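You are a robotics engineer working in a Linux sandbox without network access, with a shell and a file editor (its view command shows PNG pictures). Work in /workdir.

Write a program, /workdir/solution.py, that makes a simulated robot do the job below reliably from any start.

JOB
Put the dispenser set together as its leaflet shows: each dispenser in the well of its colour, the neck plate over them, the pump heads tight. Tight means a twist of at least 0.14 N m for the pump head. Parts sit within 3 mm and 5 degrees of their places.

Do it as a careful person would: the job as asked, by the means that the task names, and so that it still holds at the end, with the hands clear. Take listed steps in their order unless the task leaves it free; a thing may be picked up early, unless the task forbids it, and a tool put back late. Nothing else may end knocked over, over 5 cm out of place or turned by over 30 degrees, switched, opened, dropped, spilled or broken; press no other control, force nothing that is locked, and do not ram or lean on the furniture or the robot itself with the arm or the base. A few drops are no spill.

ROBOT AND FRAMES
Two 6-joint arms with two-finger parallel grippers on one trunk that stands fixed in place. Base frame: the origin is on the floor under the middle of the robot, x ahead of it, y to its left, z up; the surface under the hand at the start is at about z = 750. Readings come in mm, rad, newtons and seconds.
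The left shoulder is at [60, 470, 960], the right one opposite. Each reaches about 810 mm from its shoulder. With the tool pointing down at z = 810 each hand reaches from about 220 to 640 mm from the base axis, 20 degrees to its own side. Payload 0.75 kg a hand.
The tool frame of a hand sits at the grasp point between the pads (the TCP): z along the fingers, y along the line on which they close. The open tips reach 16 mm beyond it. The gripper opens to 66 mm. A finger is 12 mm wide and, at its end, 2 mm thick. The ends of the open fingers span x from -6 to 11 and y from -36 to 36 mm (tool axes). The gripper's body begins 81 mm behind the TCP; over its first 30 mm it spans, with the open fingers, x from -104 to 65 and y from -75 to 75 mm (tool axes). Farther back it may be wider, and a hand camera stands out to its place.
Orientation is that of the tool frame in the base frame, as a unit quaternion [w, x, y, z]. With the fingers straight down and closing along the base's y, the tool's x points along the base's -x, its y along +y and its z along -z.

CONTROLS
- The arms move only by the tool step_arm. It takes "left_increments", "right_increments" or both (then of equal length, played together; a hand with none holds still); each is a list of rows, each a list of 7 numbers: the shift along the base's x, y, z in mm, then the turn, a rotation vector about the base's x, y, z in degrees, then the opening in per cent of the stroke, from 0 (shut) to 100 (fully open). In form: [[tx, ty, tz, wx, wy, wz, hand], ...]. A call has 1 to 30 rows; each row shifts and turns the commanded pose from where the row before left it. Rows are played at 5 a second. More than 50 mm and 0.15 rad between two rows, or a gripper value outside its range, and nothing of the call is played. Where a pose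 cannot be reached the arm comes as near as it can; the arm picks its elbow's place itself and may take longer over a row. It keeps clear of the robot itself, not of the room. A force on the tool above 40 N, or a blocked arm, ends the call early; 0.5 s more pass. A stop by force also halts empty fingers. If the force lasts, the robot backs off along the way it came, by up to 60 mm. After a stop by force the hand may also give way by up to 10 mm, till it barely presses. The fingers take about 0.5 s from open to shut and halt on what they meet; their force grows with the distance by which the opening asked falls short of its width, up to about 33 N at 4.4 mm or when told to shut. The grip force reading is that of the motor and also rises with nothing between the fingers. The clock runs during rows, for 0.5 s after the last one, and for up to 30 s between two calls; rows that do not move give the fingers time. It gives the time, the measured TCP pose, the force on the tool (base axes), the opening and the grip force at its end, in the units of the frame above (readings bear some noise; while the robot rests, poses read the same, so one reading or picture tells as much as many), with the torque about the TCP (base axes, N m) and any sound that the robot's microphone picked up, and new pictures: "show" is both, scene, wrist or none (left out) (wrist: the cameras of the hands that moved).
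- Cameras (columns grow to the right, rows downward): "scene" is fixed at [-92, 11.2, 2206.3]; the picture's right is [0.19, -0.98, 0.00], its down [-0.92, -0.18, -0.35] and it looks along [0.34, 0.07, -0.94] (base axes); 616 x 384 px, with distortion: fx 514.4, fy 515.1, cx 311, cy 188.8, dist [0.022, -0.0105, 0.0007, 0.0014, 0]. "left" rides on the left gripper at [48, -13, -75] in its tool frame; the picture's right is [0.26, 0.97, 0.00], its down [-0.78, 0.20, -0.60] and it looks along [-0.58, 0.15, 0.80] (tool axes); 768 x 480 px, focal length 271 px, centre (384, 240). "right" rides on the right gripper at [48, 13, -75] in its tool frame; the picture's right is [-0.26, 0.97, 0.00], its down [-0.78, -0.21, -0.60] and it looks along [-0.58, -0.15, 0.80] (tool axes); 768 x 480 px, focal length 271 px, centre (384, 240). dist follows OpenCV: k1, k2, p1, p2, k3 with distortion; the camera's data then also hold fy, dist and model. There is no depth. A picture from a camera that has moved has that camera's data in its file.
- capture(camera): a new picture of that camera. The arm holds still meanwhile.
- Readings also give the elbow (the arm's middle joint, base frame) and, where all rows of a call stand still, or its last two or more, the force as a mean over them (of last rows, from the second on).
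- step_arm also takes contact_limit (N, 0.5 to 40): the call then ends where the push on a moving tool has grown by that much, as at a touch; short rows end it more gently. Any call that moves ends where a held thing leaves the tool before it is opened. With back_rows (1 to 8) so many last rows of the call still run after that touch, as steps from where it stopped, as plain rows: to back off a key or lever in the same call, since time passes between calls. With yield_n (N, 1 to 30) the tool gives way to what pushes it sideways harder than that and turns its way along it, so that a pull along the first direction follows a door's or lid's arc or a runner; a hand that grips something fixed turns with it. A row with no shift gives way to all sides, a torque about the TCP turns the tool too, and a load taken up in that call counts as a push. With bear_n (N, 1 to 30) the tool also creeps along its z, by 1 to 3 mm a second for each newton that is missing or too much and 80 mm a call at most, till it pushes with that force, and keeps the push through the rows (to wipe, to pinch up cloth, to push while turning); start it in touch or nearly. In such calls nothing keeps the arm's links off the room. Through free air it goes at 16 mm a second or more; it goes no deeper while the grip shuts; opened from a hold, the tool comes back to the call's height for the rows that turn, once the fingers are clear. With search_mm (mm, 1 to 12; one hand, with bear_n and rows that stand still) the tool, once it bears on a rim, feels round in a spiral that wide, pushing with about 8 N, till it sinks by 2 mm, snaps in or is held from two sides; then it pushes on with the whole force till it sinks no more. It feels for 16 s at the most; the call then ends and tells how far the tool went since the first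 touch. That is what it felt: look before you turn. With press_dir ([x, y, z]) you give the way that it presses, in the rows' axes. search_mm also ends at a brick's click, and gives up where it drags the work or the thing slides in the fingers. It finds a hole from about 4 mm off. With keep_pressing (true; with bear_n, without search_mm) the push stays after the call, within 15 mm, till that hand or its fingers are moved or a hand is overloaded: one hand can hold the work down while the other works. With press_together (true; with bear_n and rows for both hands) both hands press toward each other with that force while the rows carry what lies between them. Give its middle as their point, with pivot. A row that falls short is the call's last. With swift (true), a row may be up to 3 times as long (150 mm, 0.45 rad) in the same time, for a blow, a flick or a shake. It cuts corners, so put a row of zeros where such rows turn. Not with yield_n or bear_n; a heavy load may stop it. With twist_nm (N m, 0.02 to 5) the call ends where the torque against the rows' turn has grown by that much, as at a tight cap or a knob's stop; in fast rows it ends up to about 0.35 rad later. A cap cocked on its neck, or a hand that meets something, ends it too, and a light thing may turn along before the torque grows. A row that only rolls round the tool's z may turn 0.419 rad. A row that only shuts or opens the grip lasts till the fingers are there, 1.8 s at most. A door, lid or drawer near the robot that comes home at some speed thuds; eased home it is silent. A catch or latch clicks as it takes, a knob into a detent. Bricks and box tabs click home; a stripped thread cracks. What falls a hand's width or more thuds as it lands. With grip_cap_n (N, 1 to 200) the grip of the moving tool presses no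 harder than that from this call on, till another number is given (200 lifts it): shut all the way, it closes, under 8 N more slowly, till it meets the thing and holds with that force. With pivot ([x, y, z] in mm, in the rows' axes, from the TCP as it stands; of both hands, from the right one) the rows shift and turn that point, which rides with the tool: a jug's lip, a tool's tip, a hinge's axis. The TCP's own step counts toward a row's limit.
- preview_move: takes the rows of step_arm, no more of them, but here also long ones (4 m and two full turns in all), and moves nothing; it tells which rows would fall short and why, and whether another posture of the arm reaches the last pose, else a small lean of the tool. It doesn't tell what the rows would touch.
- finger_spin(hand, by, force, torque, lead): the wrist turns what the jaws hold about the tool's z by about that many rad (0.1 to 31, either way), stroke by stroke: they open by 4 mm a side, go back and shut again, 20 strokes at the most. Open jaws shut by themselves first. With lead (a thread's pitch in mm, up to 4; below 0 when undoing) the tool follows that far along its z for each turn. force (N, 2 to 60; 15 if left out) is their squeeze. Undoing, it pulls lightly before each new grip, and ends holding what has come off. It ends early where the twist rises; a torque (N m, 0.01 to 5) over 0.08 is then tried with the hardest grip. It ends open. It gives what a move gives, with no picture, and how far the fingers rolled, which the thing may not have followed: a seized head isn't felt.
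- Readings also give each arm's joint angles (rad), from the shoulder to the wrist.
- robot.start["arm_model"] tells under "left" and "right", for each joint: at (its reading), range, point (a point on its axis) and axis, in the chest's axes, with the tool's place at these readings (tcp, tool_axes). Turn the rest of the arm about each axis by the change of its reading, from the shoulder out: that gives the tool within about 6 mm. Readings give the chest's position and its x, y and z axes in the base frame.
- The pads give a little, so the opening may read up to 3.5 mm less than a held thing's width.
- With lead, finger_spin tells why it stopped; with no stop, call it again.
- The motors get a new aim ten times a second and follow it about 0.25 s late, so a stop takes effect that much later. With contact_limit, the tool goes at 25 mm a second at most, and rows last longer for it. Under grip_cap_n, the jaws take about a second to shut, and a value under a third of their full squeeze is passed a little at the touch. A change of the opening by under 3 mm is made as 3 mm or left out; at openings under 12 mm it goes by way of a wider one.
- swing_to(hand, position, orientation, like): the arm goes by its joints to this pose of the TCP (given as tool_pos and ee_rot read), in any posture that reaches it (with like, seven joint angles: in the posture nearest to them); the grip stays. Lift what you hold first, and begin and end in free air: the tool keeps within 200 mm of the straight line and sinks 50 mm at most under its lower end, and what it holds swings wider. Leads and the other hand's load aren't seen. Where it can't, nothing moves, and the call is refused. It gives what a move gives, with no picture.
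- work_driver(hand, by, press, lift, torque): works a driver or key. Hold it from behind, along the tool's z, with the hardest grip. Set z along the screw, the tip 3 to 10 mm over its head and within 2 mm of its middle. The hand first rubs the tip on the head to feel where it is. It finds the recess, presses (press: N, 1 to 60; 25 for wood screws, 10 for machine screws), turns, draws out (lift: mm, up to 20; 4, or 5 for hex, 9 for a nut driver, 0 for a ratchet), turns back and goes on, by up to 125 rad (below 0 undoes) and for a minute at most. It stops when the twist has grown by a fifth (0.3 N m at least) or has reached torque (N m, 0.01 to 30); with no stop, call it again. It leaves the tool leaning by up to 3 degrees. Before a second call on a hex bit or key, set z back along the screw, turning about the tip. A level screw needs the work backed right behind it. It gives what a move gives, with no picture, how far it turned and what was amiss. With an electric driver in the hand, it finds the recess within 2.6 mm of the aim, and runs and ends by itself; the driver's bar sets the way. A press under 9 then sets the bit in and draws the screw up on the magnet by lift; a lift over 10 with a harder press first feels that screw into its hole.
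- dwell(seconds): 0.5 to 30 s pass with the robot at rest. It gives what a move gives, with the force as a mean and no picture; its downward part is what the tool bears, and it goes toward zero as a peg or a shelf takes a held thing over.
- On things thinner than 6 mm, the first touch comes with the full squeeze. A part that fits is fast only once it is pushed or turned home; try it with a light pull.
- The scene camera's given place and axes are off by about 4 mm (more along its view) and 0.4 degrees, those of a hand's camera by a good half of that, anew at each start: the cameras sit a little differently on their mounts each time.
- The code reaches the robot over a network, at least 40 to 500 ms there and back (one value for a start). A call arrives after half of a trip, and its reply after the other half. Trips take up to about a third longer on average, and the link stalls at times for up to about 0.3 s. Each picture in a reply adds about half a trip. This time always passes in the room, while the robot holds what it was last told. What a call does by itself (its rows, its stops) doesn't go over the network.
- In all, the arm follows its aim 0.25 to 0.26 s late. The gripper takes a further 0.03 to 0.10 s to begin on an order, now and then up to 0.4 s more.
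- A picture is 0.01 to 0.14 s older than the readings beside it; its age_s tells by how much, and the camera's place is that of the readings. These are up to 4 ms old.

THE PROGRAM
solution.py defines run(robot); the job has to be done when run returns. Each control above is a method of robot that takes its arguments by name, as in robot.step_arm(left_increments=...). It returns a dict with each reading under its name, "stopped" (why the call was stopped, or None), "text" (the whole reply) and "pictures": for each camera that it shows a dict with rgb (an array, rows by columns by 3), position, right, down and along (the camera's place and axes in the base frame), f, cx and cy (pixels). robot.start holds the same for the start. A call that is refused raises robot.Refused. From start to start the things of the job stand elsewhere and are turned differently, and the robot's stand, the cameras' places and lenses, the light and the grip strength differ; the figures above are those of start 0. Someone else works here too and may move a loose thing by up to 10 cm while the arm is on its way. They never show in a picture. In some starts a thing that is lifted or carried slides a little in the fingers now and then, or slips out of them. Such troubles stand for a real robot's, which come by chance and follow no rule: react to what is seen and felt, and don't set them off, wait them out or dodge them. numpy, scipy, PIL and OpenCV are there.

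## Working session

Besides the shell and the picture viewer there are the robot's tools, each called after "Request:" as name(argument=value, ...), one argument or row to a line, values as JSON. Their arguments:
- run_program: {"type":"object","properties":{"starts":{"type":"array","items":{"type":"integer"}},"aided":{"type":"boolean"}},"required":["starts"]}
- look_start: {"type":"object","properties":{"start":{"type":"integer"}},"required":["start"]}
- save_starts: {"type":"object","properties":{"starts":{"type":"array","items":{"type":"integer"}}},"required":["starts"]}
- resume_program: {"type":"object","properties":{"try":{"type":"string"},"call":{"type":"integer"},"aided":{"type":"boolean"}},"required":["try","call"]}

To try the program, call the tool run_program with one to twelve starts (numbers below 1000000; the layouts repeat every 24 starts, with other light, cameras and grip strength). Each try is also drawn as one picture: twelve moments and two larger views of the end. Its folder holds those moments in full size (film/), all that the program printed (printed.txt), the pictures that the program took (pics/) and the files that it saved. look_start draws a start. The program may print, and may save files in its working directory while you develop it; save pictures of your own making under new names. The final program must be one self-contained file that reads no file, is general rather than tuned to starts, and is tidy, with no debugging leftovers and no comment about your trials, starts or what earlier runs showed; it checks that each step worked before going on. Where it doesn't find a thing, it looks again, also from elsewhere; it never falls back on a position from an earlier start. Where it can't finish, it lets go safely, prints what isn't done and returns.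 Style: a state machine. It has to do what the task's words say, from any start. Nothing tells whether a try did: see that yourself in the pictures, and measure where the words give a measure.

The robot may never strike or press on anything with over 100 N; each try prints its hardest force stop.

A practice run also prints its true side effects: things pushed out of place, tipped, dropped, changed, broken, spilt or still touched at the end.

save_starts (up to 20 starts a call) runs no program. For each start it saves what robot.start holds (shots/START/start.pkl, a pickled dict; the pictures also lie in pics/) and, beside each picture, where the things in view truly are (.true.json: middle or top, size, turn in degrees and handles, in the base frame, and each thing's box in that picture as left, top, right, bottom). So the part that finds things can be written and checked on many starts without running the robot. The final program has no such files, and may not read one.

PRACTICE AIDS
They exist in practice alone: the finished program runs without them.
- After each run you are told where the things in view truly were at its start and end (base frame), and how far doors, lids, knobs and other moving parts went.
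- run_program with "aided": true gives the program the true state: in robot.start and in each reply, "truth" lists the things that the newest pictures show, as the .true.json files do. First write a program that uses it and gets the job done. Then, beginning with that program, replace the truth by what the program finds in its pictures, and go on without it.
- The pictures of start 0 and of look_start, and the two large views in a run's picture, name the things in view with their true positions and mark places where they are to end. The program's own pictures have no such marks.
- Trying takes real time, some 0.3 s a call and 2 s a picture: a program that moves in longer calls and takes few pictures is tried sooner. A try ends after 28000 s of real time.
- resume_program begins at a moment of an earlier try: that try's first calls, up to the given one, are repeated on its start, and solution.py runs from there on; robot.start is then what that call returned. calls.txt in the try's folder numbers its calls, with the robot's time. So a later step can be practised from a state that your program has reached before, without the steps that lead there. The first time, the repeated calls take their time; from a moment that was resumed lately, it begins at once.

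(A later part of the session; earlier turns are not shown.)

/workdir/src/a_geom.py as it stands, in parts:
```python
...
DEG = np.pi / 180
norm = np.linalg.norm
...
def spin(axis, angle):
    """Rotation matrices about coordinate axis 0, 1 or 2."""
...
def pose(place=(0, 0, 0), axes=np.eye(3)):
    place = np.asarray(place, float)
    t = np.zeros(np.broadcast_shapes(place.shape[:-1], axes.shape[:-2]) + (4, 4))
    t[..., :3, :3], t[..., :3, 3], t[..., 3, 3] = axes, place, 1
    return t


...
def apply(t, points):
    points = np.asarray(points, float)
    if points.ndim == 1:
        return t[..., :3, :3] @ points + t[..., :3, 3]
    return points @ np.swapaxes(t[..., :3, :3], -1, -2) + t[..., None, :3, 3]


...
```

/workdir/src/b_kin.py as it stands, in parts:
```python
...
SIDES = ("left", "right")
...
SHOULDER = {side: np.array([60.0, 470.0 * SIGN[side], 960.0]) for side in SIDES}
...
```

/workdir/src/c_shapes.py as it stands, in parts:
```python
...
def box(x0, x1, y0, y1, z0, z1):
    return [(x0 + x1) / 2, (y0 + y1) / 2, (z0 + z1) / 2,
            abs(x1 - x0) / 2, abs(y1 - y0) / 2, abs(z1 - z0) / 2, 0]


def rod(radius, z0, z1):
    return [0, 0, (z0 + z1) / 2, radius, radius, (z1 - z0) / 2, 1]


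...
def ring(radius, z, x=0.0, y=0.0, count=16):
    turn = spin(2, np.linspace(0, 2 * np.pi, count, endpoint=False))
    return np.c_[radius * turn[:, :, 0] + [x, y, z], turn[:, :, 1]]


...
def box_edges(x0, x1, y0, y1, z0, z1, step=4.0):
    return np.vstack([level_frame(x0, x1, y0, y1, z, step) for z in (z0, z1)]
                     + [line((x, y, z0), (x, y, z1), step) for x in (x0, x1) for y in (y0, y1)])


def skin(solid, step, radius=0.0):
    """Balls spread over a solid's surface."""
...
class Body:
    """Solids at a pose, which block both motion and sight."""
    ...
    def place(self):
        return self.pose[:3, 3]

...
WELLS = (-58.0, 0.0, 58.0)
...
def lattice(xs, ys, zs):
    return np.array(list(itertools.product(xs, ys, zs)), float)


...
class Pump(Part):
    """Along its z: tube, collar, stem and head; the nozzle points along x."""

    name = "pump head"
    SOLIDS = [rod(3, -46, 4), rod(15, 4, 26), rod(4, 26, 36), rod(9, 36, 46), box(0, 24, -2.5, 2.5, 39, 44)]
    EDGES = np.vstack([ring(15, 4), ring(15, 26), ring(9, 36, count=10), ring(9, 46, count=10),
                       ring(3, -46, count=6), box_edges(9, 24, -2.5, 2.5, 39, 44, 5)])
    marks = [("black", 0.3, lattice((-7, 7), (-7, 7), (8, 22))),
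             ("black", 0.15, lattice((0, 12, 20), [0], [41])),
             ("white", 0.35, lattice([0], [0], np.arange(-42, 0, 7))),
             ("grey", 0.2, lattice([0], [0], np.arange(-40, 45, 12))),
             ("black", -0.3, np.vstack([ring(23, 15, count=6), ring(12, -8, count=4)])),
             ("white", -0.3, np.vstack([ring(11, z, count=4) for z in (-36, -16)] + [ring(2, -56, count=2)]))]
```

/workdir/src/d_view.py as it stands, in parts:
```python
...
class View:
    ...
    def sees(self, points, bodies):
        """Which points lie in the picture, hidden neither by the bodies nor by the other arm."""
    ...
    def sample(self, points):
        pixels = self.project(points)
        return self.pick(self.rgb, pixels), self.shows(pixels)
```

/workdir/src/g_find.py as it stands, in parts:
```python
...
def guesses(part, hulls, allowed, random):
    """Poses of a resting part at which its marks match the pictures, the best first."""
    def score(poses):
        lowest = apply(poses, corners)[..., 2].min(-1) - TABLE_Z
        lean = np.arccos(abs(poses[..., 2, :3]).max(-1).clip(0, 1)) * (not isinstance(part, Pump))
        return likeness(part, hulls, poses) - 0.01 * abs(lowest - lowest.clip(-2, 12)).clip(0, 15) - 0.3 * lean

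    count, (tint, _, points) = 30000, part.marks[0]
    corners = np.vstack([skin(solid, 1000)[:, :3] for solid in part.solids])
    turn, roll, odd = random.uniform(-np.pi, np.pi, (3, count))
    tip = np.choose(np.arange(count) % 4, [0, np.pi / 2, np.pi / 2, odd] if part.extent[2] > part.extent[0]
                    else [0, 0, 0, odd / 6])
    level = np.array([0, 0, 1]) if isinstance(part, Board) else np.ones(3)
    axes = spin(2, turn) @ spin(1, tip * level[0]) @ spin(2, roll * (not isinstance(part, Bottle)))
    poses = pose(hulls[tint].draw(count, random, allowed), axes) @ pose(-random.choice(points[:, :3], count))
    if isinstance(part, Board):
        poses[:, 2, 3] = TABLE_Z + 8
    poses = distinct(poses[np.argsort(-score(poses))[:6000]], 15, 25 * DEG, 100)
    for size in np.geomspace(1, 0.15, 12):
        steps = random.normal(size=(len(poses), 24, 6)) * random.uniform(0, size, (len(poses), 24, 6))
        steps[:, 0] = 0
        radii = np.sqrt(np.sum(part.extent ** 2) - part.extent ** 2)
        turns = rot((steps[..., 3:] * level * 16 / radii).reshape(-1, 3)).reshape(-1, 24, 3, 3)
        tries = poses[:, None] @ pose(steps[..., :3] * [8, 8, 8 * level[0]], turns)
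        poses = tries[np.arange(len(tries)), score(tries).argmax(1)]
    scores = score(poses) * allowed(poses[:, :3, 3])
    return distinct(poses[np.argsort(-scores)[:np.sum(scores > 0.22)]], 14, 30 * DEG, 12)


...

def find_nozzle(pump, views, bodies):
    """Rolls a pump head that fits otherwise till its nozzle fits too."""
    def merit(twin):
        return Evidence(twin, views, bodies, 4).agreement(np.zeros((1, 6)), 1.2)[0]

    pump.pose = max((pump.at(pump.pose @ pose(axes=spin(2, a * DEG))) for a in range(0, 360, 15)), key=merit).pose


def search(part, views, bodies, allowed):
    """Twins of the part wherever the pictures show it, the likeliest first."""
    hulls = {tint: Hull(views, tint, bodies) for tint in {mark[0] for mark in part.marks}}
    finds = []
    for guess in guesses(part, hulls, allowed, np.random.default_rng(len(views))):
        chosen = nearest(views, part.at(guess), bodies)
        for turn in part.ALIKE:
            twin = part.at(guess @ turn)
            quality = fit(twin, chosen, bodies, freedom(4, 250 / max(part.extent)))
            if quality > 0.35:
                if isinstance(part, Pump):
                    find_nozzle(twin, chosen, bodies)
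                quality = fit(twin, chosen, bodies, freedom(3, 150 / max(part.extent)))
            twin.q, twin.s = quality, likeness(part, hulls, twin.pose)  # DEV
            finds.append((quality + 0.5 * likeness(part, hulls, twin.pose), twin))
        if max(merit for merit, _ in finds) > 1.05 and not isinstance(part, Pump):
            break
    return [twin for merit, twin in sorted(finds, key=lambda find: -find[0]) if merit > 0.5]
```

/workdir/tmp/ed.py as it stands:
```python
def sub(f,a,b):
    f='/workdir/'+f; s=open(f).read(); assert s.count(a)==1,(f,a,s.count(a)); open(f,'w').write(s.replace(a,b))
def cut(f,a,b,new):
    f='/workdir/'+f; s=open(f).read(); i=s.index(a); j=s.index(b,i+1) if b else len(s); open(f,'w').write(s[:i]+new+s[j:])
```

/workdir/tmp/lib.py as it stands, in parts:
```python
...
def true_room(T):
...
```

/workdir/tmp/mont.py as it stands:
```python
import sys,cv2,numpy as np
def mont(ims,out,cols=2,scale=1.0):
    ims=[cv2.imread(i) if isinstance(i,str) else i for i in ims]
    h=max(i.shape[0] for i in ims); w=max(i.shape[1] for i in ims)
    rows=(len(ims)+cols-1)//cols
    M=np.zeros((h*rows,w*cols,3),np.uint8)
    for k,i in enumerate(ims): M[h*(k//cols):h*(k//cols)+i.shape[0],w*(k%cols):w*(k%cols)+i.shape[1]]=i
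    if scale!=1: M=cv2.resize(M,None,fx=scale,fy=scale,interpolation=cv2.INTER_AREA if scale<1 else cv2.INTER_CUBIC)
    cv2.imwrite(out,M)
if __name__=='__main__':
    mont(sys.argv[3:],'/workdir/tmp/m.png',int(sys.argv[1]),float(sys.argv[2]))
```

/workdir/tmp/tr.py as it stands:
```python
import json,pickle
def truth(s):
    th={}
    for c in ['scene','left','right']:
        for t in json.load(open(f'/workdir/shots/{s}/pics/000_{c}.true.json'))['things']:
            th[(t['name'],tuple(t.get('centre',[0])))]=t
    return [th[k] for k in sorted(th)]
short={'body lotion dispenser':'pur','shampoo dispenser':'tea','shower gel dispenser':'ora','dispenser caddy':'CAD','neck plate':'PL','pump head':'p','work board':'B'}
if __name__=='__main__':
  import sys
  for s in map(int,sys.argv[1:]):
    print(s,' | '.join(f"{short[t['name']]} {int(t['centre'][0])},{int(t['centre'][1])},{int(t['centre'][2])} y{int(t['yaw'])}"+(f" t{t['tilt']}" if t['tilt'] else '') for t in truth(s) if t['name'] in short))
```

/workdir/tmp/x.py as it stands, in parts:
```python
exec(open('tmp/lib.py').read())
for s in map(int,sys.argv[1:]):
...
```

View /workdir/tmp/m.png

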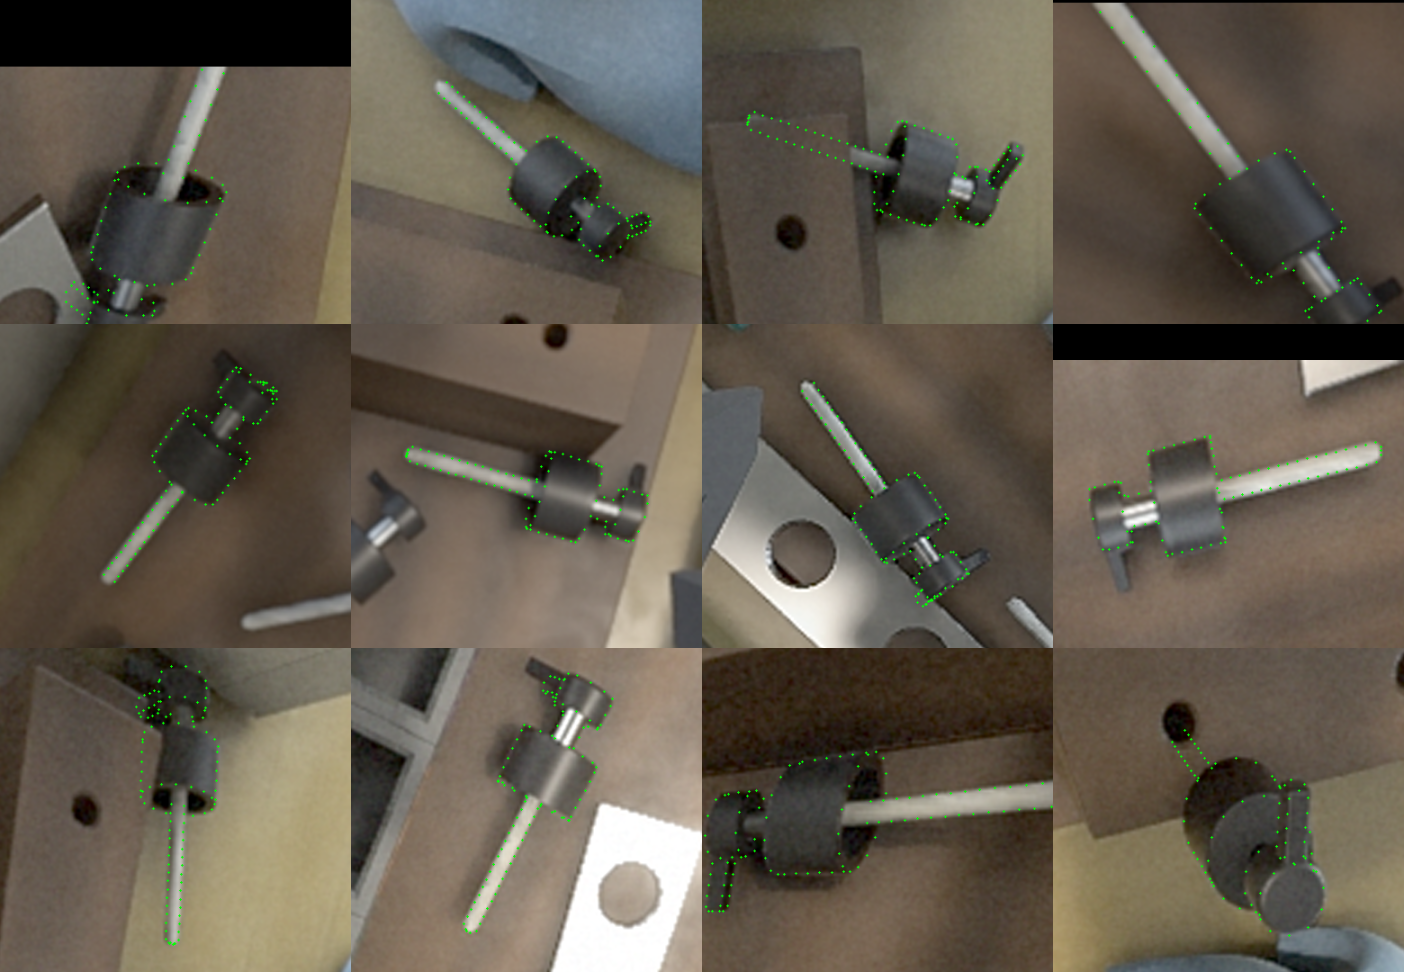

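```bash
cd /workdir; cat > tmp/e.py <<'E'
exec(open('tmp/ed.py').read())
cut('src/c_shapes.py','    SOLIDS = [rod(3, -46, 4)','    marks = [("black"','''    SOLIDS = [rod(2.6, -46, 5.5), rod(14.4, 5.5, 25.2), rod(3.3, 25.2, 36.2), rod(8.8, 36.2, 46),
              box(0, 24, -2.4, 2.4, 40.4, 45.4)]
    EDGES = np.vstack([ring(14.4, 5.5), ring(14.4, 25.2), ring(8.8, 36.2, count=10), ring(8.8, 46, count=10),
                       ring(1.3, -46, count=6), box_edges(9, 24, -2.4, 2.4, 40.4, 45.4)])
''')
sub('src/c_shapes.py','lattice((0, 12, 20), [0], [41])','lattice((0, 12, 20), [0], [42])')
cut('src/g_find.py','def find_nozzle','def search','''def find_nozzle(pump, views, bodies):
    """Rolls a pump head that fits otherwise to where its nozzle shows as a thin dark-grey bar."""
    rolls = pump.pose @ pose(axes=spin(2, np.arange(0, 360, 5) * DEG))
    points = apply(rolls, lattice((13, 16, 19, 22), [0], (37, 43, 49))).reshape(len(rolls), 4, 3, 3)
    trunk = Body(pump.solids[:-1], pump.pose)
    total, count = np.zeros((2, len(rolls)))
    for view in views:
        shades = np.log(view.sample(points)[0] + 8)
        shades -= 0.7 * shades.mean(-1, keepdims=True)
        below, on, above = np.moveaxis(shades, 2, 0)
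        ridge = norm(on - below, axis=-1) + norm(on - above, axis=-1) - norm(above - below, axis=-1)
        seen = view.sees(points[:, :, 1].reshape(-1, 3), [trunk, *bodies]).reshape(ridge.shape)
        total += (np.minimum(ridge, 0.4) * seen).sum(1)
        count += seen.sum(1)
    pump.pose = rolls[ndimage.gaussian_filter1d(total / (count + 4), 1, mode="wrap").argmax()]


''')
E
python3 tmp/e.py; export OMP_NUM_THREADS=1; python3 tmp/x.py 35 26 24 > tmp/o1 2>&1 & python3 tmp/x.py 29 30 32 >tmp/o2 2>&1; wait; cat tmp/o1 tmp/o2 | grep -v -e teal -e orang -e purpl -e caddy -e work
```

```text
start 35
  neck  3.4 [s0.82 q0.82 e1 t0]
  pump  8.7 [s0.66 q0.72 e4 t1] [s0.55 q0.74 e1 t0] [s0.68 q0.67 e3 t1] [s0.47 q0.34 e336 t-36] [s0.43 q0.35 e363 t-71] [s0.54 q0.29 e129 t-14]
start 26
  neck  2.6 [s0.80 q0.79 e1 t1]
  pump  8.4 [s0.73 q0.80 e2 t1] [s0.68 q0.77 e2 t1] [s0.72 q0.74 e2 t0] [s0.46 q0.34 e460 t28] [s0.61 q0.23 e146 t-2] [s0.58 q0.24 e193 t-10]
start 24
  neck  2.9 [s0.86 q0.87 e1 t1]
  pump  7.8 [s0.79 q0.82 e1 t-0] [s0.61 q0.77 e1 t-0] [s0.34 q0.41 e29 t80] [s0.47 q0.32 e58 t2] [s0.61 q0.24 e141 t-4] [s0.43 q0.34 e461 t-55]
start 29
  neck  4.7 [s0.55 q0.56 e58 t1] [s0.57 q0.46 e40 t0]
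  pump  8.8 [s0.72 q0.79 e1 t1] [s0.67 q0.77 e2 t0] [s0.70 q0.62 e3 t1] [s0.51 q0.47 e42 t-2] [s0.47 q0.45 e18 t-0] [s0.55 q0.31 e131 t-9]
start 30
  neck  3.0 [s0.80 q0.82 e1 t1]
  pump  7.5 [s0.74 q0.79 e3 t0] [s0.75 q0.76 e2 t0] [s0.65 q0.74 e2 t1] [s0.52 q0.32 e103 t0] [s0.49 q0.31 e114 t-8] [s0.54 q0.28 e100 t2]
start 32
  neck  2.9 [s0.84 q0.85 e1 t1]
  pump  8.3 [s0.69 q0.82 e2 t1] [s0.71 q0.75 e1 t0] [s0.37 q0.75 e1 t0] [s0.45 q0.52 e22 t7] [s0.40 q0.41 e27 t32] [s0.62 q0.30 e84 t-9]
```

```bash
cd /workdir; cat > tmp/e.py <<'E'
exec(open('tmp/ed.py').read())
sub('src/g_find.py','steps[..., :3] * [8, 8, 8 * level[0]]','steps[..., :3] * (part.extent / 2.5).clip(8, 30) * [1, 1, level[0]]')
E
python3 tmp/e.py; cat > tmp/y.py <<'E'
exec(open('tmp/lib.py').read())
from tr import truth
ims=[]
for s in range(24):
    T=truth(s); room=true_room(T); W=apply(room.caddy.pose,lattice(WELLS,[0],[0]))
    d=np.array([norm((W-SHOULDER[k])[:,:2],axis=1) for k in SIDES]); print(s,d.min(0).round(),end=' | ')
    im=np.full((240,400,3),255,'u1'); px=lambda P:np.c_[(470-P[:,1])/2.1,(680-P[:,0])/2.1].round().astype(np.int32)
    for t in T:
        n=t['name']
        if n=='pump head':
            cv2.circle(im,tuple(px(np.array([t['centre']]))[0].tolist()),7,(0,0,0),-1)
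    for p,c in zip(room.parts[:6],[(90,120,160),(90,90,90),(160,160,0),(0,140,255),(200,60,160),(180,180,180)]):
        if isinstance(p,Bottle) and p.place[2]<790: cv2.circle(im,tuple(px(p.place[None])[0].tolist()),25,c,1); continue
        for so in p.solids: cv2.polylines(im,[cv2.convexHull(px(apply(p.pose,skin(so,1000)[:,:3])))],True,c,2)
    for k in SIDES:
        for r in (560,585): cv2.circle(im,tuple(px(SHOULDER[k][None])[0].tolist()),int(r/2.1),(0,0,255),1)
    cv2.putText(im,str(s),(5,20),0,.7,(0,0,0)); cv2.rectangle(im,(0,0),(399,239),(0,0,0)); ims.append(im)
mont(ims,'tmp/m.png',4,.9)
E
python3 tmp/y.py
```

```text
0 [631. 592. 553.] | 1 [597. 624. 612.] | 2 [465. 495. 530.] | 3 [586. 621. 659.] | 4 [478. 523. 560.] | 5 [562. 545. 493.] | 6 [530. 571. 603.] | 7 [537. 583. 630.] | 8 [588. 564. 521.] | 9 [575. 538. 505.] | 10 [454. 466. 484.] | 11 [532. 578. 532.] | 12 [565. 609. 565.] | 13 [572. 538. 495.] | 14 [572. 538. 495.] | 15 [575. 566. 526.] | 16 [577. 613. 652.] | 17 [539. 571. 607.] | 18 [532. 578. 532.] | 19 [502. 539. 579.] | 20 [604. 629. 589.] | 21 [613. 629. 583.] | 22 [459. 500. 545.] | 23 [606. 615. 609.] | 
```

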